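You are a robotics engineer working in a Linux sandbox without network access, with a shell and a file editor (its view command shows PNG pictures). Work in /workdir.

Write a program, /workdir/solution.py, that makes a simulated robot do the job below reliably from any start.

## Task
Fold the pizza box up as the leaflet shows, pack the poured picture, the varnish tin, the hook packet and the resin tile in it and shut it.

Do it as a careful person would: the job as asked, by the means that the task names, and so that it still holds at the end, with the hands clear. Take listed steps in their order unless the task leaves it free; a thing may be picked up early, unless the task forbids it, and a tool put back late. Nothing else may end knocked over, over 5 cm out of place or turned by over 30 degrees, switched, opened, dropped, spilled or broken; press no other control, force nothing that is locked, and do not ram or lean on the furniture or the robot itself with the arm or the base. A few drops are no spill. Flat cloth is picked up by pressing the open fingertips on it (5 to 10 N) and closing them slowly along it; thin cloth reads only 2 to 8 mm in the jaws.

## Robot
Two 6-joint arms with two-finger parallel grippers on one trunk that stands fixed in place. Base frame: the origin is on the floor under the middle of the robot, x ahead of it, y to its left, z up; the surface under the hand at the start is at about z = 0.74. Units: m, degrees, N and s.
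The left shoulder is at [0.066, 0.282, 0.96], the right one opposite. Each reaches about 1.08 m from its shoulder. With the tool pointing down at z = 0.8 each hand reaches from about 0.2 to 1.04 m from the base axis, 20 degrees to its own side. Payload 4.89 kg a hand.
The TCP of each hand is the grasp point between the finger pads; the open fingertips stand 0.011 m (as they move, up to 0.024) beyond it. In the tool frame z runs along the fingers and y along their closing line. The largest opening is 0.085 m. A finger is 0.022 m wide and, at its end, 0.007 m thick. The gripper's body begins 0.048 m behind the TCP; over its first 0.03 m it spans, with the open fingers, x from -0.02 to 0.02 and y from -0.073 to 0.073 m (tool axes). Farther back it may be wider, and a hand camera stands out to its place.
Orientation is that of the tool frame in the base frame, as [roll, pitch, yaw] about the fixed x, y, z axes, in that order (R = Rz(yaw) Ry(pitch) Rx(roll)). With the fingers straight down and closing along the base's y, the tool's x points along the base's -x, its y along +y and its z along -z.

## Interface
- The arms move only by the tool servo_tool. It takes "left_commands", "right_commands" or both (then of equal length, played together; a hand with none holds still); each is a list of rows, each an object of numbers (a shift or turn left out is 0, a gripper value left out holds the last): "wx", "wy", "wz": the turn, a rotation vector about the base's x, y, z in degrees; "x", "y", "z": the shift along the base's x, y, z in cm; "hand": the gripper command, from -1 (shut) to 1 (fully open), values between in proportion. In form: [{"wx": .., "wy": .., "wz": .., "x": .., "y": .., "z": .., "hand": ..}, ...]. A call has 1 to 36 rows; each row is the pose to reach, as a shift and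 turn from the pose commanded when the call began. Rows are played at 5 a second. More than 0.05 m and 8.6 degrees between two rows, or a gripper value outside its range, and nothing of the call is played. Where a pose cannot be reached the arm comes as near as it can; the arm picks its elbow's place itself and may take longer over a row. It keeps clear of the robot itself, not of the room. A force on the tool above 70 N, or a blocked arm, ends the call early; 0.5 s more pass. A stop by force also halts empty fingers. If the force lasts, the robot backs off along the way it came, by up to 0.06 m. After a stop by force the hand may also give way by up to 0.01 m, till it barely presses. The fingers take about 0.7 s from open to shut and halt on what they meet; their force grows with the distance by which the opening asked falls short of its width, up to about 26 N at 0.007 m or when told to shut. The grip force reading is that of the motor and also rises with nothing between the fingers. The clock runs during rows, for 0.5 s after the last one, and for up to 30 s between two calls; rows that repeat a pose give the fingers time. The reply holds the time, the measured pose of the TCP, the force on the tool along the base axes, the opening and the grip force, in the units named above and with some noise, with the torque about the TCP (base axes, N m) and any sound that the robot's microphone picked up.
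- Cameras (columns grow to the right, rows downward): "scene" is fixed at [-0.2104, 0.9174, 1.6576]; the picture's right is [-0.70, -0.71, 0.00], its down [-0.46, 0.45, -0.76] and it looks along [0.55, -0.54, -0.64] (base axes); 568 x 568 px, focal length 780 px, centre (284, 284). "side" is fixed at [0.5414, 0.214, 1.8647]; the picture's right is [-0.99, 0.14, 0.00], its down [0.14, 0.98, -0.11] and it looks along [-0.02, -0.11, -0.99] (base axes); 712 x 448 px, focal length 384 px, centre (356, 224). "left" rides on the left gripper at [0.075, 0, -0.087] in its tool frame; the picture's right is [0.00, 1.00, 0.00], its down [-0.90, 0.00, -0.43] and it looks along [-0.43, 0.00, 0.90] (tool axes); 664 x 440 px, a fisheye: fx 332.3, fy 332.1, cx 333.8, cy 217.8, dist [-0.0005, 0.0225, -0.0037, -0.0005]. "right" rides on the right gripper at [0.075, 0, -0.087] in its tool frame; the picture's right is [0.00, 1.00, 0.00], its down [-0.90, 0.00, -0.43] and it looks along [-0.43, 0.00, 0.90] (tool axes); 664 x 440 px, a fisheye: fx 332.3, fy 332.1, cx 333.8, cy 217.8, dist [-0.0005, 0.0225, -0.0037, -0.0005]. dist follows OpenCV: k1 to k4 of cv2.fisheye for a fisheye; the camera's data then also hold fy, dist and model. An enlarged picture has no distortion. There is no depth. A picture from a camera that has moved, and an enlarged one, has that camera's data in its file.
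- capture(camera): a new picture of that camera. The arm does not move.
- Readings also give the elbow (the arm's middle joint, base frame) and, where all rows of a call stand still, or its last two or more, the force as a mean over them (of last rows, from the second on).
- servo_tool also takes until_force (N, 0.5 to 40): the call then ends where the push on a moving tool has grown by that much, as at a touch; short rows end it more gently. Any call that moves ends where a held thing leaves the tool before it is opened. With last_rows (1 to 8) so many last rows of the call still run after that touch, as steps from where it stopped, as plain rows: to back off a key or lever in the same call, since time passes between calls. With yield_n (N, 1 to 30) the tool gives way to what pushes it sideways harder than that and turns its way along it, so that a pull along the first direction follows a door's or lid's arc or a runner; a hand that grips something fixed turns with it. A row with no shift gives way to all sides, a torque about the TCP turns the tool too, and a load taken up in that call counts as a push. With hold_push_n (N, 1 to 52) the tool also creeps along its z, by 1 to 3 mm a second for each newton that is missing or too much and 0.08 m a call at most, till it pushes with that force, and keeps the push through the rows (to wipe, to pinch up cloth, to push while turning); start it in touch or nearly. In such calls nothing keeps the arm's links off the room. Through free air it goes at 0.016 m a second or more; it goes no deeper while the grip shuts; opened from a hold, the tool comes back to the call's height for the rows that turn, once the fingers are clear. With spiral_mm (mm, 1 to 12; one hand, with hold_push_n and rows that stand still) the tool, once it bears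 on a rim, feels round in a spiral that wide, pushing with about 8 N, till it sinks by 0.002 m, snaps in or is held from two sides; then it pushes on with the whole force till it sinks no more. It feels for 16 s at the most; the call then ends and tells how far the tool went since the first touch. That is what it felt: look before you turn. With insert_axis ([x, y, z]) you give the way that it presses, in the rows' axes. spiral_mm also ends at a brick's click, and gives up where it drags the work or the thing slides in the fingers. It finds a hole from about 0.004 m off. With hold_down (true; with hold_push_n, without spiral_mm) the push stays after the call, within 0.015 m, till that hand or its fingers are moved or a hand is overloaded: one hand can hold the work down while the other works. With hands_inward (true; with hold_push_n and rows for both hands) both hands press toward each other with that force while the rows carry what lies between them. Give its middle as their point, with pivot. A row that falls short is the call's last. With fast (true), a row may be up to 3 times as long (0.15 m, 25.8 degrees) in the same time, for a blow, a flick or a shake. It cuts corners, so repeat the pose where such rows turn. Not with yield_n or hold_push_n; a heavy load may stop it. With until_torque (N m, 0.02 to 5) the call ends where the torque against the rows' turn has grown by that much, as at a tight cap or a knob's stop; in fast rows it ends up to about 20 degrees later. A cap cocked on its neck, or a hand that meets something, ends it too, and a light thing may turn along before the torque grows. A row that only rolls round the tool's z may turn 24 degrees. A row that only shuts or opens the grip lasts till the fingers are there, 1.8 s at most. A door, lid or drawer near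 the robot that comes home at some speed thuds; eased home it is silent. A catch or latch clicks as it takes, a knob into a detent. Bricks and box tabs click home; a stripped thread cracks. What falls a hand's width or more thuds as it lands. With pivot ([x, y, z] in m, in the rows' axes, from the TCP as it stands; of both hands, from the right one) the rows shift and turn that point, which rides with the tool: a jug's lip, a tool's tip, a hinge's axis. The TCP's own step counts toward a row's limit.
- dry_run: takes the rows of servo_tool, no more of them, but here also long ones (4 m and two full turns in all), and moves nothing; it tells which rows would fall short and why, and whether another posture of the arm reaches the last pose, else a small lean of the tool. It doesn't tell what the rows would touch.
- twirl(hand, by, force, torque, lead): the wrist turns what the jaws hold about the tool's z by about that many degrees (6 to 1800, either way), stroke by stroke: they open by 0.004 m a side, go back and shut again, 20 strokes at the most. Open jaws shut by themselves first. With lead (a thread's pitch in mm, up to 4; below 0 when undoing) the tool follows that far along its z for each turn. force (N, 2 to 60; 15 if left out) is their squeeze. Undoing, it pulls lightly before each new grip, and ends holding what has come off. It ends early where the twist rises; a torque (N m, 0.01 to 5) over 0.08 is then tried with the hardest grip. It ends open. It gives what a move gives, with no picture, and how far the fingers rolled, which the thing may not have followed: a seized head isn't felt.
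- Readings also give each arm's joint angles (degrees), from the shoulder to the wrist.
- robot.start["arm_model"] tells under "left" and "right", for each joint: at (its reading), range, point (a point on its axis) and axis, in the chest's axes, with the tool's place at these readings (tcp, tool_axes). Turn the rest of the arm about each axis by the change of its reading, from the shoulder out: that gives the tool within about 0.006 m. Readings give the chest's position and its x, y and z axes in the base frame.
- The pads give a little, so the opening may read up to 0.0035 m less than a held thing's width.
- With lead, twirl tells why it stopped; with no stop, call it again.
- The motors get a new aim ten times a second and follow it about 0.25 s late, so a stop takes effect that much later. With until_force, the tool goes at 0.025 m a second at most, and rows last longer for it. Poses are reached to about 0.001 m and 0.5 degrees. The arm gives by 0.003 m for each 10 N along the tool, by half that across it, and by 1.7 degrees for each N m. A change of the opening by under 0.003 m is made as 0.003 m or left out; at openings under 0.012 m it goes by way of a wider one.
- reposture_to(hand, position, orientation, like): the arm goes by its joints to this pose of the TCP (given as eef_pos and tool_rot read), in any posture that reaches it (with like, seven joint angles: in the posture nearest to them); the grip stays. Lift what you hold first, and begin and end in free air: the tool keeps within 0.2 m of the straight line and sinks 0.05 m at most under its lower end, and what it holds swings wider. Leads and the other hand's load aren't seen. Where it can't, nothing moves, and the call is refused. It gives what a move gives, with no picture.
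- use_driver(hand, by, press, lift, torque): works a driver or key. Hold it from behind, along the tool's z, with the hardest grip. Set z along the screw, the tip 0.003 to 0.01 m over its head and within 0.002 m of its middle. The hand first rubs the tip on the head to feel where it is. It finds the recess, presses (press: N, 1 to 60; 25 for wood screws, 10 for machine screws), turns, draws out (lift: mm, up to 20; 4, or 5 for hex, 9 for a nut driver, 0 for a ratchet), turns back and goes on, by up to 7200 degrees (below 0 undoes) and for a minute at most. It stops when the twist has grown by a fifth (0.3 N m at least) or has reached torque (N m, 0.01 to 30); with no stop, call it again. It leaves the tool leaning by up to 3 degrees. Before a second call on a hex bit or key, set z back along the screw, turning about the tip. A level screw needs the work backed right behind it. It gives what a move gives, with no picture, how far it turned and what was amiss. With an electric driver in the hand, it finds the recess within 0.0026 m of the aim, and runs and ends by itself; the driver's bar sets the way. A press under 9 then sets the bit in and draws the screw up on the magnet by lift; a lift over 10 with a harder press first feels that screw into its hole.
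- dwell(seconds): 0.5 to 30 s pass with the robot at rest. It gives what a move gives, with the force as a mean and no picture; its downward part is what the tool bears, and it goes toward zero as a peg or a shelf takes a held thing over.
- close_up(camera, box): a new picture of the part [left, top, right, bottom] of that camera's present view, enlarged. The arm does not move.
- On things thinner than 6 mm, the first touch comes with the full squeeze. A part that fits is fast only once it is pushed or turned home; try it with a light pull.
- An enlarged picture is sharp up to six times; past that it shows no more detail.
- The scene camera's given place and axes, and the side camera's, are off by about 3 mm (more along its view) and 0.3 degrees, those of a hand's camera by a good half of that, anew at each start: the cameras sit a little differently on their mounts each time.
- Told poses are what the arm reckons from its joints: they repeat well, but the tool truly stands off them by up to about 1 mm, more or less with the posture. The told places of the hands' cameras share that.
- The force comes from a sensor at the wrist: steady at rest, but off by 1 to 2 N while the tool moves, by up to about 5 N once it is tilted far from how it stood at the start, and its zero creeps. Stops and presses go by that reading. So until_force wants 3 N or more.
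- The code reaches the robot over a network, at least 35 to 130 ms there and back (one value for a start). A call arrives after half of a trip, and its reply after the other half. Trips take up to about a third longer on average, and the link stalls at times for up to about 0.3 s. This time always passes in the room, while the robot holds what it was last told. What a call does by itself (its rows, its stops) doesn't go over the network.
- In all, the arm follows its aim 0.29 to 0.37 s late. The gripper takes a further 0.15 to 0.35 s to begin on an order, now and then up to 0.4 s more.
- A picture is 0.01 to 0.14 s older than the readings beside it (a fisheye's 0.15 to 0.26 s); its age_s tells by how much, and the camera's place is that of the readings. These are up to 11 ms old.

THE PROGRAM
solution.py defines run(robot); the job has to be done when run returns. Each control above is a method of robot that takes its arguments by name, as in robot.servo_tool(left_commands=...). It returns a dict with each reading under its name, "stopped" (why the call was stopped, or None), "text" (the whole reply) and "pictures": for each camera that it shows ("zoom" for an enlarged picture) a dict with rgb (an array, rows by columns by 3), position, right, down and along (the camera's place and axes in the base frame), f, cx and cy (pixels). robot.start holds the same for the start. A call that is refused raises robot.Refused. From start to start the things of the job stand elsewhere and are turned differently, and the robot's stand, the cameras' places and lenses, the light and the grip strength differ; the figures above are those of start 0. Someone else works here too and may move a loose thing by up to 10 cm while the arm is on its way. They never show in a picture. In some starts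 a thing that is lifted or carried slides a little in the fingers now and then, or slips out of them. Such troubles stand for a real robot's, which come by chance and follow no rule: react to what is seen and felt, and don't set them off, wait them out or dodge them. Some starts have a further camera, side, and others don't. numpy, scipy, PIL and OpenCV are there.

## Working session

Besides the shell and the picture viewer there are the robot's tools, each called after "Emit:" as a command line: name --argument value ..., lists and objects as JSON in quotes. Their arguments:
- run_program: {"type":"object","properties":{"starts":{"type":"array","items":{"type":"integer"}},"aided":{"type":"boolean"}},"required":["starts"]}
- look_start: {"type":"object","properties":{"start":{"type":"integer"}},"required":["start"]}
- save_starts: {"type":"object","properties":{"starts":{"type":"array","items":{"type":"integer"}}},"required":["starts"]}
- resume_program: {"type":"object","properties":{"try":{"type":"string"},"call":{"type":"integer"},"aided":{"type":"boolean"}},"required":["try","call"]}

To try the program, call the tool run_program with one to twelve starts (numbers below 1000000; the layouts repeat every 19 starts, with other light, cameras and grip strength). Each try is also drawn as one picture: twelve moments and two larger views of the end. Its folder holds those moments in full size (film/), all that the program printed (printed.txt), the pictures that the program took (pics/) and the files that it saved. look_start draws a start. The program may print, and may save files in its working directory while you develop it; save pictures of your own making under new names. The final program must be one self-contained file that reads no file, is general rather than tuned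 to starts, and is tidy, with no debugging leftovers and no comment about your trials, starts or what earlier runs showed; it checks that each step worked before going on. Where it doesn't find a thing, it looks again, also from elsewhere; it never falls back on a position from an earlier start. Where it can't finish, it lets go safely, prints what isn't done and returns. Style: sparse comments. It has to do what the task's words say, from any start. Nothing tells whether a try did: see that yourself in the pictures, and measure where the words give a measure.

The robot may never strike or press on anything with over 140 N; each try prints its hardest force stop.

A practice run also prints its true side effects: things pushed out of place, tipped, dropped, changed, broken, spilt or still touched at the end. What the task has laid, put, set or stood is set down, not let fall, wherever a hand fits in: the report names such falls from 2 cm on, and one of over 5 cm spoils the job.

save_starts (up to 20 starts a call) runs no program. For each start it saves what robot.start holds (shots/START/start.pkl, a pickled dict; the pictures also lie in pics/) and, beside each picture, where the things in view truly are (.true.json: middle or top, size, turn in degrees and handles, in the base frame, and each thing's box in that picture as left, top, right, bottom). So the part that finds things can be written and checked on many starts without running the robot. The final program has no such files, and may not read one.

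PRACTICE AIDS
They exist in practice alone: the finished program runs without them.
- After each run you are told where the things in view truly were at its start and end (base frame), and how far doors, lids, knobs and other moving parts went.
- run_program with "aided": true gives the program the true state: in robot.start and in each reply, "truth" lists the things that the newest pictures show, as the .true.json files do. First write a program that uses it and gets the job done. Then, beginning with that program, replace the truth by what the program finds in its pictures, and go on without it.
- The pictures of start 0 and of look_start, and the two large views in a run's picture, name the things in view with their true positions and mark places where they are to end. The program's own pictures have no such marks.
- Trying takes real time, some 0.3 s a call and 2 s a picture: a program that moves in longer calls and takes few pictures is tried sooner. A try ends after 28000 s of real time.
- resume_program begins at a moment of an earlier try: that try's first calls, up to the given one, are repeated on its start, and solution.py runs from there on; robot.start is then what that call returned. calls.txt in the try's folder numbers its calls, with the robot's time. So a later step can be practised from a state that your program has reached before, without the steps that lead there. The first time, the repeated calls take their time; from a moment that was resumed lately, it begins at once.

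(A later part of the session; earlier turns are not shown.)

Emit:
run_program --starts '[20,22,40,47,48,51]' --aided true

```text
start 20: the program ran to its end; ended at 915 s after 407 calls; force stops 0; side effects: none; picture: runs/039_start20/film.png
truly, at the start (base frame, m): pizza box middle [0.572, 0.042, 0.741], turned -168.0 degrees; poured picture middle [0.689, 0.344, 0.748], turned -72.0 degrees; pizza box inside top [0.573, 0.04, 0.743], turned -168.0 degrees; varnish tin middle [0.551, 0.335, 0.749], turned 110.0 degrees; hook packet middle [0.447, -0.361, 0.749], turned 35.0 degrees; resin tile middle [0.711, -0.352, 0.748], turned -10.0 degrees; pizza box lid middle [0.623, -0.189, 0.741], turned to 0.0 degrees (shut 90.0, open 0.0); pizza box right lid wing middle [0.521, -0.215, 0.741], turned to 0.0 degrees (shut 90.0, open 0.0); pizza box back wall middle [0.599, -0.076, 0.741], turned to -0.0 degrees (shut 90.0, open 0.0); pizza box right back ear middle [0.486, -0.1, 0.741], turned to 0.0 degrees (shut 90.0, open 0.0); pizza box lid flap middle [0.647, -0.297, 0.741], turned to 0.0 degrees (shut 90.0, open 0.0); pizza box left lid wing middle [0.727, -0.169, 0.741], turned to 0.0 degrees (shut 90.0, open 0.0); pizza box inner wall middle [0.535, 0.213, 0.741], turned to 0.0 degrees (shut 90.0, open 0.0); pizza box left back ear middle [0.711, -0.05, 0.741], turned to 0.0 degrees (shut 90.0, open 0.0); pizza box wall top middle [0.541, 0.187, 0.741], turned to -0.0 degrees (shut 90.0, open 0.0); pizza box front wall middle [0.546, 0.16, 0.741], turned to -0.0 degrees (shut 90.0, open 0.0)
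truly, at the end (base frame, m): pizza box middle [0.435, 0.109, 0.741], turned -172.0 degrees; poured picture middle [0.443, 0.056, 0.751], turned -82.0 degrees; pizza box inside top [0.436, 0.107, 0.743], turned -172.0 degrees; varnish tin middle [0.379, 0.125, 0.752], turned 103.0 degrees; hook packet middle [0.434, 0.129, 0.752], turned 98.0 degrees; pizza box wall top middle [0.422, 0.202, 0.789], turned to 91.8 degrees (shut 90.0, open 0.0); pizza box left front ear middle [0.484, 0.21, 0.766], turned to 89.6 degrees (shut 90.0, open 0.0); pizza box front wall middle [0.422, 0.205, 0.766], turned to 89.4 degrees (shut 90.0, open 0.0); pizza box lid flap middle [0.423, 0.193, 0.769], turned to 86.9 degrees (shut 90.0, open 0.0); pizza box inner wall middle [0.423, 0.198, 0.766], turned to 87.3 degrees (shut 90.0, open 0.0); pizza box right front ear middle [0.36, 0.193, 0.766], turned to 89.6 degrees (shut 90.0, open 0.0); pizza box left side middle [0.526, 0.122, 0.766], turned to 90.0 degrees (shut 90.0, open 0.0); pizza box left lid wing middle [0.52, 0.117, 0.771], turned to 97.3 degrees (shut 90.0, open 0.0); pizza box lid middle [0.436, 0.102, 0.789], turned to 92.7 degrees (shut 90.0, open 0.0); pizza box right lid wing middle [0.352, 0.093, 0.771], turned to 97.8 degrees (shut 90.0, open 0.0); pizza box right side middle [0.345, 0.096, 0.766], turned to 90.0 degrees (shut 90.0, open 0.0)
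truly, parts that move: pizza box lid turns from 90 (shut) to 0 (open) degrees: 0 at the start, -0.4 to 92.7 on the way, 92.7 at the end; pizza box right lid wing turns from 90 (shut) to 0 (open) degrees: 0 at the start, 0 to 165.7 on the way, 97.8 at the end; pizza box back wall turns from 90 (shut) to 0 (open) degrees: -0 at the start, -0.3 to 90.5 on the way, 87.4 at the end; pizza box right back ear turns from 90 (shut) to 0 (open) degrees: 0 at the start, -78.9 to 146.9 on the way, 89.4 at the end; pizza box lid flap turns from 90 (shut) to 0 (open) degrees: 0 at the start, 0 to 97.8 on the way, 86.9 at the end; pizza box left lid wing turns from 90 (shut) to 0 (open) degrees: 0 at the start, 0 to 164.7 on the way, 97.3 at the end; pizza box inner wall turns from 90 (shut) to 0 (open) degrees: 0 at the start, -0.6 to 100.6 on the way, 87.3 at the end; pizza box left back ear turns from 90 (shut) to 0 (open) degrees: 0 at the start, -77.9 to 145.9 on the way, 89.4 at the end
The box is folded, packed and shut.

start 22: the program ran to its end; ended at 637 s after 291 calls; force stops 0; side effects: none; picture: runs/039_start22/film.png
truly, at the start (base frame, m): pizza box middle [0.616, -0.046, 0.741], turned -21.0 degrees; poured picture middle [0.546, 0.368, 0.748], turned -71.0 degrees; pizza box inside top [0.617, -0.044, 0.743], turned -21.0 degrees; varnish tin middle [0.489, 0.202, 0.749], turned -123.0 degrees; hook packet middle [0.47, -0.244, 0.749], turned 24.0 degrees; resin tile middle [0.861, -0.473, 0.748], turned 10.0 degrees; pizza box lid flap middle [0.739, 0.279, 0.741], turned to 0.0 degrees (shut 90.0, open 0.0); pizza box lid middle [0.699, 0.175, 0.741], turned to 0.0 degrees (shut 90.0, open 0.0); pizza box inner wall middle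 [0.554, -0.21, 0.741], turned to 0.0 degrees (shut 90.0, open 0.0); pizza box left lid wing middle [0.601, 0.215, 0.741], turned to 0.0 degrees (shut 90.0, open 0.0); pizza box wall top middle [0.564, -0.185, 0.741], turned to -0.0 degrees (shut 90.0, open 0.0); pizza box right front ear middle [0.681, -0.201, 0.741], turned to -0.0 degrees (shut 90.0, open 0.0); pizza box front wall middle [0.573, -0.159, 0.741], turned to -0.0 degrees (shut 90.0, open 0.0); pizza box right lid wing middle [0.799, 0.141, 0.741], turned to 0.0 degrees (shut 90.0, open 0.0); pizza box back wall middle [0.659, 0.067, 0.741], turned to -0.0 degrees (shut 90.0, open 0.0); pizza box left front ear middle [0.465, -0.12, 0.741], turned to -0.0 degrees (shut 90.0, open 0.0)
truly, at the end (base frame, m): pizza box middle [0.52, -0.059, 0.742], turned 0.0 degrees; poured picture middle [0.552, 0.4, 0.748], turned -90.0 degrees; pizza box inside top [0.52, -0.057, 0.743], turned 0.0 degrees; varnish tin middle [0.693, 0.4, 0.749], turned -108.0 degrees; hook packet middle [0.53, -0.36, 0.749], turned 90.0 degrees; resin tile middle [0.861, -0.473, 0.748], turned 10.0 degrees; pizza box inner wall middle [0.52, -0.161, 0.789], turned to 76.4 degrees (shut 90.0, open 0.0); pizza box wall top middle [0.52, -0.184, 0.783], turned to 44.8 degrees (shut 90.0, open 0.0); pizza box front wall middle [0.52, -0.17, 0.761], turned to 52.3 degrees (shut 90.0, open 0.0); pizza box right front ear middle [0.582, -0.153, 0.765], turned to 87.9 degrees (shut 90.0, open 0.0); pizza box left front ear middle [0.458, -0.153, 0.765], turned to 87.9 degrees (shut 90.0, open 0.0); pizza box lid middle [0.519, 0.177, 0.742], turned to -0.0 degrees (shut 90.0, open 0.0); pizza box right side middle [0.611, -0.059, 0.766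], turned to 90.6 degrees (shut 90.0, open 0.0); pizza box right lid wing middle [0.625, 0.181, 0.742], turned to 0.0 degrees (shut 90.0, open 0.0); pizza box right back ear middle [0.584, 0.037, 0.765], turned to 85.1 degrees (shut 90.0, open 0.0); pizza box back wall middle [0.52, 0.062, 0.742], turned to 0.0 degrees (shut 90.0, open 0.0)
truly, parts that move: pizza box lid flap turns from 90 (shut) to 0 (open) degrees: 0 at the start, 0 to 0.1 on the way, 0.1 at the end; pizza box lid turns from 90 (shut) to 0 (open) degrees: 0 at the start, -0.2 to 0 on the way, -0 at the end; pizza box inner wall turns from 90 (shut) to 0 (open) degrees: 0 at the start, -0.4 to 138 on the way, 76.4 at the end; pizza box left lid wing turns from 90 (shut) to 0 (open) degrees: 0 at the start, 0 to 0 on the way, -0 at the end; pizza box wall top turns from 90 (shut) to 0 (open) degrees: -0 at the start, -0.4 to 88 on the way, 44.8 at the end; pizza box right front ear turns from 90 (shut) to 0 (open) degrees: -0 at the start, -78.9 to 145.3 on the way, 87.9 at the end; pizza box front wall turns from 90 (shut) to 0 (open) degrees: -0 at the start, -0.3 to 90.6 on the way, 52.3 at the end; pizza box right lid wing turns from 90 (shut) to 0 (open) degrees: 0 at the start, 0 to 0 on the way, 0 at the end
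Stopped: the front wall does not lock. Not done: lock the front wall, fold the wings and the flap, raise the lid, pack the things, shut the box.

start 40: the program ran to its end; ended at 623 s after 259 calls; force stops 0; side effects: none; picture: runs/039_start40/film.png
truly, at the start (base frame, m): pizza box middle [0.754, 0.126, 0.741], turned -180.0 degrees; poured picture middle [0.709, 0.497, 0.748], turned 111.0 degrees; pizza box inside top [0.754, 0.124, 0.743], turned -180.0 degrees; varnish tin middle [0.681, 0.389, 0.749], turned 101.0 degrees; hook packet middle [0.781, -0.316, 0.749], turned 19.0 degrees; resin tile middle [0.954, -0.25, 0.748], turned 139.0 degrees; pizza box right lid wing middle [0.65, -0.115, 0.741], turned to 0.0 degrees (shut 90.0, open 0.0); pizza box right back ear middle [0.639, 0.004, 0.741], turned to 0.0 degrees (shut 90.0, open 0.0); pizza box lid middle [0.756, -0.111, 0.741], turned to 0.0 degrees (shut 90.0, open 0.0); pizza box right front ear middle [0.637, 0.247, 0.741], turned to -0.0 degrees (shut 90.0, open 0.0); pizza box back wall middle [0.755, 0.005, 0.741], turned to -0.0 degrees (shut 90.0, open 0.0); pizza box right side middle [0.638, 0.125, 0.741], turned to 0.0 degrees (shut 90.0, open 0.0); pizza box lid flap middle [0.757, -0.222, 0.741], turned to 0.0 degrees (shut 90.0, open 0.0); pizza box inner wall middle [0.752, 0.301, 0.741], turned to 0.0 degrees (shut 90.0, open 0.0); pizza box wall top middle [0.752, 0.274, 0.741], turned to -0.0 degrees (shut 90.0, open 0.0); pizza box front wall middle [0.753, 0.246, 0.741], turned to -0.0 degrees (shut 90.0, open 0.0)
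truly, at the end (base frame, m): pizza box middle [0.67, 0.041, 0.742], turned -179.0 degrees; poured picture middle [0.709, 0.497, 0.748], turned 111.0 degrees; pizza box inside top [0.67, 0.039, 0.743], turned -179.0 degrees; varnish tin middle [0.681, 0.389, 0.749], turned 101.0 degrees; hook packet middle [0.781, -0.44, 0.749], turned 90.0 degrees; resin tile middle [0.954, -0.25, 0.748], turned 139.0 degrees; pizza box inner wall middle [0.669, 0.146, 0.798], turned to 57.9 degrees (shut 90.0, open 0.0); pizza box wall top middle [0.669, 0.167, 0.783], turned to 39.4 degrees (shut 90.0, open 0.0); pizza box left back ear middle [0.736, -0.054, 0.765], turned to 85.1 degrees (shut 90.0, open 0.0); pizza box right back ear middle [0.607, -0.055, 0.765], turned to 85.8 degrees (shut 90.0, open 0.0); pizza box front wall middle [0.669, 0.152, 0.761], turned to 52.2 degrees (shut 90.0, open 0.0); pizza box back wall middle [0.672, -0.08, 0.742], turned to 0.0 degrees (shut 90.0, open 0.0); pizza box left front ear middle [0.731, 0.136, 0.765], turned to 87.8 degrees (shut 90.0, open 0.0); pizza box right front ear middle [0.607, 0.134, 0.765], turned to 87.8 degrees (shut 90.0, open 0.0); pizza box left side middle [0.762, 0.042, 0.766], turned to 90.5 degrees (shut 90.0, open 0.0); pizza box right side middle [0.579, 0.04, 0.766], turned to 90.6 degrees (shut 90.0, open 0.0)
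truly, parts that move: pizza box right lid wing turns from 90 (shut) to 0 (open) degrees: 0 at the start, 0 to 0 on the way, 0 at the end; pizza box right back ear turns from 90 (shut) to 0 (open) degrees: 0 at the start, -78.9 to 145.9 on the way, 85.8 at the end; pizza box lid turns from 90 (shut) to 0 (open) degrees: 0 at the start, -0.1 to 0.8 on the way, -0 at the end; pizza box right front ear turns from 90 (shut) to 0 (open) degrees: -0 at the start, -78.9 to 148.3 on the way, 87.8 at the end; pizza box back wall turns from 90 (shut) to 0 (open) degrees: -0 at the start, -0.6 to 0.5 on the way, 0 at the end; pizza box right side turns from 90 (shut) to 0 (open) degrees: 0 at the start, 0 to 162 on the way, 90.6 at the end; pizza box lid flap turns from 90 (shut) to 0 (open) degrees: 0 at the start, 0 to 0 on the way, 0 at the end; pizza box inner wall turns from 90 (shut) to 0 (open) degrees: 0 at the start, -0.6 to 138.5 on the way, 57.9 at the end
Stopped: the front wall does not lock. Not done: lock the front wall, fold the wings and the flap, raise the lid, pack the things, shut the box.

start 47: the program ran to its end; ended at 830 s after 367 calls; force stops 0; side effects: none; picture: runs/039_start47/film.png
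truly, at the start (base frame, m): pizza box middle [0.565, -0.011, 0.741], turned 176.0 degrees; poured picture middle [0.769, 0.338, 0.748], turned 116.0 degrees; pizza box inside top [0.565, -0.012, 0.743], turned 176.0 degrees; varnish tin middle [0.494, 0.254, 0.749], turned 10.0 degrees; hook packet middle [0.838, -0.316, 0.749], turned 7.0 degrees; resin tile middle [0.507, -0.445, 0.748], turned -145.0 degrees; pizza box inner wall middle [0.577, 0.164, 0.741], turned to 0.0 degrees (shut 90.0, open 0.0); pizza box wall top middle [0.575, 0.137, 0.741], turned to -0.0 degrees (shut 90.0, open 0.0); pizza box front wall middle [0.573, 0.11, 0.741], turned to -0.0 degrees (shut 90.0, open 0.0); pizza box right front ear middle [0.458, 0.119, 0.741], turned to -0.0 degrees (shut 90.0, open 0.0); pizza box left front ear middle [0.689, 0.104, 0.741], turned to -0.0 degrees (shut 90.0, open 0.0); pizza box left lid wing middle [0.655, -0.257, 0.741], turned to 0.0 degrees (shut 90.0, open 0.0); pizza box lid flap middle [0.543, -0.357, 0.741], turned to 0.0 degrees (shut 90.0, open 0.0); pizza box lid middle [0.55, -0.246, 0.741], turned to 0.0 degrees (shut 90.0, open 0.0); pizza box right side middle [0.45, -0.003, 0.741], turned to 0.0 degrees (shut 90.0, open 0.0); pizza box left side middle [0.681, -0.018, 0.741], turned to 0.0 degrees (shut 90.0, open 0.0)
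truly, at the end (base frame, m): pizza box middle [0.516, 0.064, 0.741], turned 180.0 degrees; poured picture middle [0.517, 0.012, 0.751], turned 90.0 degrees; pizza box inside top [0.516, 0.063, 0.743], turned 180.0 degrees; varnish tin middle [0.463, 0.089, 0.752], turned -5.0 degrees; hook packet middle [0.517, 0.084, 0.752], turned -90.0 degrees; resin tile middle [0.573, 0.088, 0.751], turned -90.0 degrees; pizza box wall top middle [0.517, 0.158, 0.79], turned to 87.2 degrees (shut 90.0, open 0.0); pizza box front wall middle [0.517, 0.161, 0.766], turned to 89.4 degrees (shut 90.0, open 0.0); pizza box left front ear middle [0.579, 0.158, 0.766], turned to 89.6 degrees (shut 90.0, open 0.0); pizza box inner wall middle [0.517, 0.154, 0.766], turned to 91.9 degrees (shut 90.0, open 0.0); pizza box lid flap middle [0.517, 0.15, 0.77], turned to 87.0 degrees (shut 90.0, open 0.0); pizza box right front ear middle [0.454, 0.158, 0.766], turned to 89.6 degrees (shut 90.0, open 0.0); pizza box lid middle [0.516, 0.057, 0.789], turned to 92.6 degrees (shut 90.0, open 0.0); pizza box left lid wing middle [0.601, 0.06, 0.771], turned to 95.8 degrees (shut 90.0, open 0.0); pizza box left side middle [0.608, 0.064, 0.766], turned to 90.0 degrees (shut 90.0, open 0.0); pizza box right lid wing middle [0.431, 0.061, 0.771], turned to 95.7 degrees (shut 90.0, open 0.0)
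truly, parts that move: pizza box inner wall turns from 90 (shut) to 0 (open) degrees: 0 at the start, -0.2 to 108.8 on the way, 91.9 at the end; pizza box wall top turns from 90 (shut) to 0 (open) degrees: -0 at the start, -0.4 to 97.7 on the way, 87.2 at the end; pizza box front wall turns from 90 (shut) to 0 (open) degrees: -0 at the start, -0.5 to 90.6 on the way, 89.4 at the end; pizza box right front ear turns from 90 (shut) to 0 (open) degrees: -0 at the start, -78.9 to 146.5 on the way, 89.6 at the end; pizza box left front ear turns from 90 (shut) to 0 (open) degrees: -0 at the start, -78.9 to 145.3 on the way, 89.6 at the end; pizza box left lid wing turns from 90 (shut) to 0 (open) degrees: 0 at the start, 0 to 161.8 on the way, 95.8 at the end; pizza box lid flap turns from 90 (shut) to 0 (open) degrees: 0 at the start, 0 to 105.3 on the way, 87 at the end; pizza box lid turns from 90 (shut) to 0 (open) degrees: 0 at the start, 0 to 92.6 on the way, 92.6 at the end
The box is folded, packed and shut.

start 48: the program ran to its end; ended at 263 s after 150 calls; force stops 0; side effects: none; picture: runs/039_start48/film.png
truly, at the start (base frame, m): pizza box middle [0.727, -0.043, 0.741], turned -169.0 degrees; poured picture middle [0.888, 0.25, 0.748], turned -120.0 degrees; pizza box inside top [0.727, -0.044, 0.743], turned -169.0 degrees; varnish tin middle [0.685, 0.256, 0.749], turned -22.0 degrees; hook packet middle [0.917, -0.485, 0.749], turned -19.0 degrees; resin tile middle [0.73, -0.479, 0.748], turned 67.0 degrees; pizza box right lid wing middle [0.667, -0.298, 0.741], turned to 0.0 degrees (shut 90.0, open 0.0); pizza box lid flap middle [0.791, -0.384, 0.741], turned to 0.0 degrees (shut 90.0, open 0.0); pizza box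 lid middle [0.771, -0.275, 0.741], turned to 0.0 degrees (shut 90.0, open 0.0); pizza box right back ear middle [0.636, -0.182, 0.741], turned to 0.0 degrees (shut 90.0, open 0.0); pizza box inner wall middle [0.695, 0.129, 0.741], turned to 0.0 degrees (shut 90.0, open 0.0); pizza box wall top middle [0.7, 0.103, 0.741], turned to -0.0 degrees (shut 90.0, open 0.0); pizza box back wall middle [0.749, -0.161, 0.741], turned to -0.0 degrees (shut 90.0, open 0.0); pizza box front wall middle [0.705, 0.076, 0.741], turned to -0.0 degrees (shut 90.0, open 0.0); pizza box left lid wing middle [0.875, -0.259, 0.741], turned to 0.0 degrees (shut 90.0, open 0.0); pizza box right front ear middle [0.591, 0.056, 0.741], turned to -0.0 degrees (shut 90.0, open 0.0)
truly, at the end (base frame, m): pizza box middle [0.663, -0.012, 0.742], turned 163.0 degrees; poured picture middle [0.881, 0.3, 0.748], turned -90.0 degrees; pizza box inside top [0.662, -0.013, 0.743], turned 163.0 degrees; varnish tin middle [0.681, 0.299, 0.749], turned -22.0 degrees; hook packet middle [0.917, -0.485, 0.749], turned -19.0 degrees; resin tile middle [0.73, -0.479, 0.748], turned 67.0 degrees; pizza box back wall middle [0.627, -0.127, 0.742], turned to 0.0 degrees (shut 90.0, open 0.0); pizza box front wall middle [0.699, 0.104, 0.742], turned to 0.1 degrees (shut 90.0, open 0.0); pizza box right back ear middle [0.535, -0.097, 0.765], turned to -1.3 degrees (shut 90.0, open 0.0); pizza box right side middle [0.571, 0.017, 0.765], turned to 78.5 degrees (shut 90.0, open 0.0); pizza box wall top middle [0.707, 0.13, 0.742], turned to 0.0 degrees (shut 90.0, open 0.0); pizza box right front ear middle [0.607, 0.134, 0.765], turned to -1.2 degrees (shut 90.0, open 0.0); pizza box inner wall middle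 [0.716, 0.155, 0.742], turned to 0.0 degrees (shut 90.0, open 0.0); pizza box left back ear middle [0.737, -0.161, 0.742], turned to 0.1 degrees (shut 90.0, open 0.0); pizza box left side middle [0.773, -0.046, 0.742], turned to 0.1 degrees (shut 90.0, open 0.0); pizza box left front ear middle [0.81, 0.071, 0.742], turned to 0.1 degrees (shut 90.0, open 0.0)
truly, parts that move: pizza box right lid wing turns from 90 (shut) to 0 (open) degrees: 0 at the start, 0 to 0 on the way, 0 at the end; pizza box lid flap turns from 90 (shut) to 0 (open) degrees: 0 at the start, 0 to 0 on the way, 0 at the end; pizza box lid turns from 90 (shut) to 0 (open) degrees: 0 at the start, 0 to 0 on the way, -0 at the end; pizza box right back ear turns from 90 (shut) to 0 (open) degrees: 0 at the start, -2.6 to 0 on the way, -1.3 at the end; pizza box inner wall turns from 90 (shut) to 0 (open) degrees: 0 at the start, 0 to 0 on the way, 0 at the end; pizza box wall top turns from 90 (shut) to 0 (open) degrees: -0 at the start, -0 to -0 on the way, 0 at the end; pizza box back wall turns from 90 (shut) to 0 (open) degrees: -0 at the start, -0 to -0 on the way, 0 at the end; pizza box front wall turns from 90 (shut) to 0 (open) degrees: -0 at the start, -0 to 0.2 on the way, 0.1 at the end
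Stopped: the box cannot be held down. Not done: fold the sides, fold the ears, lock the front wall, fold the wings and the flap, raise the lid, pack the things, shut the box.

start 51: the program ran to its end; ended at 883 s after 385 calls; force stops 0; side effects: none; picture: runs/039_start51/film.png
truly, at the start (base frame, m): pizza box middle [0.809, 0.136, 0.741], turned 178.0 degrees; poured picture middle [0.971, 0.375, 0.748], turned -167.0 degrees; pizza box inside top [0.808, 0.135, 0.743], turned 178.0 degrees; varnish tin middle [0.608, 0.026, 0.749], turned 155.0 degrees; hook packet middle [0.601, -0.324, 0.749], turned -146.0 degrees; resin tile middle [0.833, -0.429, 0.748], turned -16.0 degrees; pizza box right side middle [0.693, 0.14, 0.741], turned to 0.0 degrees (shut 90.0, open 0.0); pizza box right front ear middle [0.698, 0.263, 0.741], turned to -0.0 degrees (shut 90.0, open 0.0); pizza box right back ear middle [0.689, 0.02, 0.741], turned to 0.0 degrees (shut 90.0, open 0.0); pizza box front wall middle [0.813, 0.257, 0.741], turned to -0.0 degrees (shut 90.0, open 0.0); pizza box right lid wing middle [0.694, -0.099, 0.741], turned to 0.0 degrees (shut 90.0, open 0.0); pizza box wall top middle [0.814, 0.284, 0.741], turned to -0.0 degrees (shut 90.0, open 0.0); pizza box inner wall middle [0.815, 0.311, 0.741], turned to 0.0 degrees (shut 90.0, open 0.0); pizza box lid flap middle [0.796, -0.211, 0.741], turned to 0.0 degrees (shut 90.0, open 0.0); pizza box back wall middle [0.804, 0.016, 0.741], turned to -0.0 degrees (shut 90.0, open 0.0); pizza box lid middle [0.8, -0.1, 0.741], turned to 0.0 degrees (shut 90.0, open 0.0)
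truly, at the end (base frame, m): pizza box middle [0.617, 0.106, 0.741], turned -180.0 degrees; poured picture middle [0.618, 0.052, 0.751], turned -90.0 degrees; pizza box inside top [0.617, 0.104, 0.743], turned -180.0 degrees; varnish tin middle [0.564, 0.13, 0.752], turned 170.0 degrees; hook packet middle [0.619, 0.125, 0.752], turned -90.0 degrees; resin tile middle [0.669, 0.13, 0.751], turned -90.0 degrees; pizza box wall top middle [0.617, 0.199, 0.789], turned to 91.9 degrees (shut 90.0, open 0.0); pizza box front wall middle [0.617, 0.202, 0.766], turned to 89.4 degrees (shut 90.0, open 0.0); pizza box left front ear middle [0.679, 0.199, 0.765], turned to 89.6 degrees (shut 90.0, open 0.0); pizza box lid flap middle [0.617, 0.191, 0.77], turned to 87.0 degrees (shut 90.0, open 0.0); pizza box inner wall middle [0.617, 0.195, 0.766], turned to 87.3 degrees (shut 90.0, open 0.0); pizza box lid middle [0.618, 0.098, 0.789], turned to 92.6 degrees (shut 90.0, open 0.0); pizza box left lid wing middle [0.703, 0.102, 0.771], turned to 94.2 degrees (shut 90.0, open 0.0); pizza box left side middle [0.709, 0.106, 0.766], turned to 90.1 degrees (shut 90.0, open 0.0); pizza box right lid wing middle [0.533, 0.101, 0.771], turned to 96.3 degrees (shut 90.0, open 0.0); pizza box right side middle [0.526, 0.105, 0.766], turned to 90.1 degrees (shut 90.0, open 0.0)
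truly, parts that move: pizza box right side turns from 90 (shut) to 0 (open) degrees: 0 at the start, 0 to 161.7 on the way, 90.1 at the end; pizza box right front ear turns from 90 (shut) to 0 (open) degrees: -0 at the start, -78.9 to 145.6 on the way, 89.6 at the end; pizza box right back ear turns from 90 (shut) to 0 (open) degrees: 0 at the start, -78.9 to 146.9 on the way, 89.4 at the end; pizza box front wall turns from 90 (shut) to 0 (open) degrees: -0 at the start, -0.5 to 90.6 on the way, 89.4 at the end; pizza box right lid wing turns from 90 (shut) to 0 (open) degrees: 0 at the start, 0 to 163.3 on the way, 96.3 at the end; pizza box wall top turns from 90 (shut) to 0 (open) degrees: -0 at the start, -1.3 to 98.2 on the way, 91.9 at the end; pizza box inner wall turns from 90 (shut) to 0 (open) degrees: 0 at the start, -0.9 to 100.1 on the way, 87.3 at the end; pizza box lid flap turns from 90 (shut) to 0 (open) degrees: 0 at the start, 0 to 98.3 on the way, 87 at the end
The box is folded, packed and shut.
```

```bash
cd /workdir
W=175 ./L 48 lay_out | grep -v "pick<\|carry<\|set_down<\|hover" | head -60
```

```text
#### /workdir/runs/039_start48
== lay_out
45 go<park L[-94 345 261]f[-0 0 -1]w85 box[0.9 -0.2]y0 
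    see_item ok picture [213 -259 0] y-131 err[-1 1] tilt0
    see_item ok picture [213 -259 0] y-131 err[-1 1] tilt0
59 grip<pick F[212 -259 24]f[-1 -0 2]w50 box[0.9 -0.2]y0 
71 grip<set_down F[214 -309 24]f[0 0 0]w57 box[0.9 -0.2]y0 
72 rise<set_down F[214 -309 70]f[-0 0 -1]w57 box[0.9 -0.2]y0 
75 go<transfer F[214 -309 121]f[0 -0 -1]w85 box[0.9 -0.2]y0 
    see_item ok picture [214 -308 0] y79 err[-2 -1] tilt0
    see_item ok tin [14 -301 0] y79 err[-1 -1] tilt0
    see_item ok tin [14 -302 0] y79 err[-1 -1] tilt0
87 grip<pick F[14 -301 25]f[0 0 0]w46 box[0.9 -0.2]y0 
99 grip<set_down F[17 -346 25]f[-0 -0 0]w54 box[0.9 -0.2]y0 
101 rise<set_down F[17 -346 70]f[0 0 -0]w54 box[0.9 -0.2]y0 
103 go<transfer F[17 -346 121]f[-0 -0 -1]w85 box[0.9 -0.2]y0 
    see_item ok tin [16 -344 0] y79 err[-3 -2] tilt0
107 go<look F[-15 -61 151]f[0 -0 0]w85 L[-15 240 151]f[-0 0 -0]w85 box[0.9 -0.2]y0 
    track ok c0.94 moved[0 -0]y-0.0 box[0.7 0.1]y0 
111 go<draw F[104 -166 37]f[0 0 0]w0 L[95 340 36]f[0 -0 0]w0 box[0.7 0.1]y0 
113 draw<shift F[104 -166 24]f[-0 -1 4]w0 L[95 340 25]f[-2 0 5]w0 box[0.7 0.1]y0 
118 draw<shift F[77 -213 24]f[1 1 2]w0 L[-26 283 24]f[2 2 5]w0 box[-53.5 -63.1]y-11 
118 draw<shift F[81 -212 34]f[1 0 1]w0 L[-22 283 33]f[-1 1 -1]w0 box[-53.5 -63.1]y-11 
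122 go<look F[-15 -61 152]f[-0 -0 0]w85 L[-15 240 150]f[-0 1 0]w85 box[-2.0 5.4]y0 
    track ok c0.88 moved[-3 6]y-0.2 box[0.8 -0.6]y0 
== fold_sides
127 go<take_hold F[-0 -80 141]f[-0 -0 0]w85 box[0.8 -0.6]y0 
132 go<hold L[-0 65 31]f[-0 0 0]w40 box[0.8 -0.6]y0 
133 hold<take_hold L[0 65 25]f[-2 1 6]w40 box[0.8 -0.6]y0 
135 hold<take_hold L[1 65 23]f[-9 8 47]w50 box[0.8 -0.6]y0 
136 hold<take_hold L[-0 65 8]f[3 -4 15]w81 box[0.8 -0.6]y0 
    track ok c0.63 moved[0 -0]y0.1 box[0.5 -0.2]y0 
138 rise<release L[-3 67 80]f[-0 1 -1]w42 box[-0.5 0.8]y0 !!['stopped in row 3 (right hand): the held thing left the tool; the commanded pose is now the measured one']
139 rise<release L[-1 65 120]f[-1 0 -0]w40 box[-0.5 0.8]y0 
140 rise<release L[-1 65 120]f[-0 0 -0]w40 box[-0.5 0.8]y0 
142 go<take_hold F[-1 -80 141]f[0 -1 0]w85 box[-0.5 0.8]y0 
145 go<hold L[1 65 32]f[-0 0 -0]w40 box[-0.5 0.8]y0 
146 hold<take_hold L[1 65 26]f[-2 1 7]w40 box[-0.5 0.8]y0 
148 hold<take_hold L[2 65 23]f[-9 5 48]w50 box[-0.5 0.8]y0 
149 hold<take_hold L[1 65 4]f[4 -3 10]w87 box[-0.5 0.8]y0 
    track ok c0.87 moved[-2 1]y-0.1 box[1.2 -0.1]y0 
151 rise<release L[-0 66 85]f[-0 0 -1]w42 box[0.2 -0.1]y0 !!['stopped in row 3 (right hand): the held thing left the tool; the commanded pose is now the measured one']
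152 rise<release L[2 64 120]f[-1 0 -1]w40 box[0.2 -0.1]y0 
153 rise<release L[2 64 120]f[-1 0 -1]w40 box[0.2 -0.1]y0 
156 go<take_hold F[-0 -80 141]f[-0 -0 0]w85 box[0.2 -0.1]y0 
158 go<hold L[-0 65 32]f[-0 -0 0]w40 box[0.2 -0.1]y0 
160 hold<take_hold L[1 65 26]f[-1 1 5]w40 box[0.2 -0.1]y0 
161 hold<take_hold L[2 65 23]f[-9 8 48]w50 box[0.2 -0.1]y0 
163 hold<take_hold L[0 65 5]f[2 -2 12]w85 box[0.2 -0.1]y0 
    track ok c0.79 moved[-1 1]y0.0 box[1.3 -0.6]y0 
164 rise<release L[-1 67 82]f[-0 1 -2]w42 box[0.3 0.4]y0 !!['stopped in row 3 (right hand): the held thing left the tool; the commanded pose is now the measured one']
165 rise<release L[1 65 120]f[-0 0 -1]w40 box[0.3 0.4]y0 
167 rise<release L[1 64 120]f[-0 0 -1]w40 box[0.3 0.4]y0 
169 go<take_hold F[-0 -80 141]f[1 -0 0]w85 box[0.3 0.4]y0 
171 go<hold L[-0 65 31]f[-0 1 -1]w40 box[0.3 0.4]y0 
173 hold<take_hold L[0 65 26]f[-1 2 7]w40 box[0.3 0.4]y0 
175 hold<take_hold L[2 65 23]f[-10 8 47]w49 box[0.3 0.4]y0 
176 hold<take_hold L[0 65 17]f[-2 -2 31]w67 box[0.3 0.4]y0 
    track ok c0.61 moved[0 1]y0.2 box[0.2 -0.2]y0 
179 go<crease F[-124 -50 40]f[-1 -1 1]w60 L[-1 65 -2]f[-5 -1 29]w88 box[0.2 -0.2]y0 
```

```bash
cd /workdir && W=165 ./L 22 fold_front | head -36 | sed 's/ L\[[^]]*\]f\[[^]]*\]w4.//'; W=165 ./L 47 fold_front crease | sed 's/ L\[[^]]*\]f\[[^]]*\]w4.//'
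```

```text
#### /workdir/runs/039_start22
== fold_front
393 rise<release F[-1 -160 95]f[0 -0 -0]w40 box[1.1 0.4]y0 !!['stopped in row 3 (right hand): the held thing left the tool; the commanded pose is now the measured on
394 rise<release F[0 -159 120]f[-0 0 -0]w40 box[1.1 0.4]y0 
395 rise<release F[0 -159 120]f[-0 -1 -0]w40 box[1.1 0.4]y0 
399 go<take_hold F[0 -100 151]f[0 -0 -0]w85 box[1.1 0.4]y0 
402 go<hold box[1.1 0.4]y0 
403 hold<take_hold box[1.1 0.4]y0 
405 hold<take_hold box[1.1 0.4]y0 
406 hold<take_hold box[1.1 0.4]y0 
    track ok c0.85 moved[0 -0]y-0.1 box[0.9 0.7]y0 
409 go<pry F[-0 -186 33]f[0 -0 1]w40 box[0.9 0.7]y0 
416 pry<raise_front F[-0 -151 87]f[0 -0 0]w40 box[0.9 0.7]y0 
418 pry<raise_front F[0 -193 37]f[0 0 1]w40 box[0.9 0.7]y0 
422 raise_front<fold F[1 -187 54]f[-2 -13 4]w42 inner=13 top=13 box[0.9 1.7]y0 
424 raise_front<fold F[0 -149 75]f[-0 -5 1]w41 inner=63 top=16 front=15 box[0.9 1.7]y0 
426 raise_front<fold F[0 -80 94]f[-0 -2 5]w40 inner=70 front=65 e--=88 e+-=87 box[0.9 1.7]y0 
428 raise_front<fold F[-0 -198 106]f[-1 1 1]w40 inner=35 top=4 front=29 e--=86 e+-=85 box[0.9 1.7]y0 
431 go<look F[-0 -100 151]f[1 -0 0]w85 box[0.9 1.7]y0 
    track ok c0.79 moved[1 1]y0.0 box[0.2 1.1]y0 front=47/29 top=2/4 inner=10/35
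435 go<roll_front F[0 -232 56]f[-1 0 1]w42 box[0.2 1.1]y0 
438 roll_front<roll F[0 -134 84]f[-2 -1 1]w42 inner=48 top=8 front=64 e--=88 box[0.2 1.1]y0 
440 roll_front<roll F[0 -103 81]f[-0 -1 2]w42 inner=56 top=10 front=82 e+-=89 box[0.2 1.1]y0 
442 roll_front<roll F[0 -91 67]f[-0 0 4]w43 top=14 inner=81 front=86 e--=89 box[0.2 1.1]y0 
444 roll_front<roll F[0 -88 58]f[1 0 4]w44 inner=96 front=90 box[0.2 1.1]y0 
446 roll_front<roll F[0 -86 53]f[-0 -0 4]w41 inner=107 box[0.2 1.1]y0 
449 roll_front<roll F[0 -86 43]f[0 1 3]w30 inner=133 box[0.1 0.1]y0 
451 roll_front<roll F[0 -81 26]f[0 2 2]w35 inner=129 front=88 top=10 box[0.1 0.1]y0 
453 roll_front<roll F[0 -84 27]f[2 6 0]w28 inner=138 front=90 s+=89 box[0.1 0.1]y0 
456 roll_front<roll F[-0 -86 27]f[3 8 0]w24 inner=136 top=20 box[1.1 0.1]y0 
458 roll_front<roll F[-0 -89 27]f[2 7 0]w19 inner=132 top=32 box[1.1 -0.9]y0 
460 roll_front<roll F[0 -92 27]f[2 6 0]w14 inner=127 top=46 s-=90 box[1.1 -0.9]y0 
462 grip<roll_front F[-0 -94 27]f[-1 -2 0]w9 inner=122 top=57 box[1.1 -0.9]y0 
463 grip<roll_front F[-0 -93 29]f[1 2 0]w30 top=42 box[1.1 -0.9]y0 
466 go<look F[-1 -100 152]f[0 -0 -0]w85 inner=80 top=27 front=52 box[1.1 -0.9]y0 
467 go<look F[1 -100 151]f[0 -0 0]w85 box[1.1 -0.9]y0 
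#### /workdir/runs/039_start47
== fold_front
335 rise<release F[-1 -160 96]f[-0 0 -0]w40 box[0.5 2.1]y0 !!['stopped in row 3 (left hand): the held thing left the tool; the commanded pose is now the measured one
336 rise<release F[1 -160 120]f[-0 0 -1]w40 box[0.5 2.1]y0 
337 rise<release F[1 -160 120]f[-0 1 -1]w40 box[0.5 2.1]y0 
342 go<take_hold F[1 -100 151]f[-0 0 -1]w85 box[0.5 2.1]y0 
344 go<hold box[0.5 2.1]y0 
345 hold<take_hold box[0.5 2.1]y0 
348 hold<take_hold box[1.5 1.1]y0 
349 hold<take_hold box[1.5 1.1]y0 
    track ok c0.82 moved[-0 1]y0.0 box[1.5 0.3]y0 
352 go<pry F[-0 -186 32]f[-0 0 0]w40 box[1.5 0.3]y0 
360 pry<raise_front F[-0 -150 86]f[-0 0 -0]w40 box[1.5 0.3]y0 
362 pry<raise_front F[-1 -193 36]f[0 0 -0]w40 box[1.5 0.3]y0 
366 raise_front<fold F[1 -186 54]f[1 -14 2]w42 inner=14 top=14 box[1.5 1.3]y0 
368 raise_front<fold F[-0 -147 75]f[2 -3 -1]w40 inner=18 top=11 front=36 box[1.5 1.3]y0 
371 raise_front<fold F[-0 -81 92]f[2 -1 -1]w40 inner=14 top=8 front=89 e--=90 e+-=90 box[1.5 1.3]y0 
374 raise_front<fold F[-0 -198 105]f[2 2 -2]w40 inner=12 top=5 front=42 e--=86 e+-=86 box[1.5 1.3]y0 
377 go<look F[0 -99 150]f[-0 0 -0]w85 box[1.5 1.3]y0 
    track ok c0.72 moved[1 0]y-0.1 box[0.5 0.9]y0 front=45/42 top=3/5 inner=11/12
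381 go<roll_front F[0 -232 56]f[2 2 -1]w42 box[0.5 0.9]y0 
384 roll_front<roll F[0 -134 82]f[2 0 -2]w42 front=81 e--=89 e+-=89 box[0.5 0.9]y0 
386 roll_front<roll F[0 -103 81]f[-0 -2 2]w42 inner=28 top=19 front=91 box[0.5 0.9]y0 
388 roll_front<roll F[1 -90 67]f[1 -1 3]w42 top=56 box[0.5 0.9]y0 
390 roll_front<roll F[1 -87 58]f[1 0 3]w44 top=74 box[1.5 0.9]y0 
392 roll_front<roll F[1 -86 53]f[-1 2 3]w41 top=88 box[1.5 0.9]y0 
395 roll_front<roll F[1 -84 43]f[1 3 4]w30 top=98 inner=45 box[1.5 0.9]y0 
397 roll_front<roll F[1 -80 26]f[0 3 1]w36 inner=48 box[1.5 0.9]y0 
399 roll_front<roll F[0 -84 26]f[-0 3 -1]w28 inner=60 front=89 box[1.5 0.9]y0 
402 roll_front<roll F[0 -87 27]f[0 3 -0]w22 inner=80 top=85 box[1.5 0.9]y0 
404 roll_front<roll F[1 -89 27]f[0 5 -1]w18 inner=93 top=76 box[1.5 -0.1]y0 
406 roll_front<roll F[0 -93 28]f[2 -1 -0]w9 inner=109 top=71 box[1.5 -0.1]y0 
412 grip<roll_front F[0 -93 28]f[2 -1 -0]w9 box[1.5 -0.1]y0 
413 grip<roll_front F[0 -93 27]f[-0 0 -0]w30 inner=104 top=75 box[1.5 -0.1]y0 
416 go<look F[1 -100 150]f[0 0 -0]w85 box[1.5 -0.1]y0 
    confirm ok c0.79 moved[0 -1]y0.3 box[1.1 1.2]y-0 front=90/90 top=90/76 inner=90/103 s-=90/90 s+=90/90 e--=90/90 e+-=90/90
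418 go<seat_front F[-0 -89 82]f[0 0 -0]w0 box[1.1 1.2]y-0 
420 seat_front<roll F[0 -89 76]f[1 0 1]w0 top=78 inner=101 box[1.1 1.2]y-0 
422 seat_front<roll F[0 -89 75]f[-5 0 19]w0 top=87 inner=92 box[1.1 1.2]y-0 !!['heard: click, click']
424 rise<release F[0 -90 112]f[-0 0 -1]w0 box[1.1 1.2]y-0 
426 go<look F[-0 -100 150]f[-0 0 -0]w85 box[1.1 1.2]y-0 
    confirm ok c0.78 moved[0 -0]y0.0 box[1.0 1.5]y-0 front=90/89 top=90/87 inner=90/92 s-=90/90 s+=90/90 e--=90/90 e+-=90/90
== crease_lid
```

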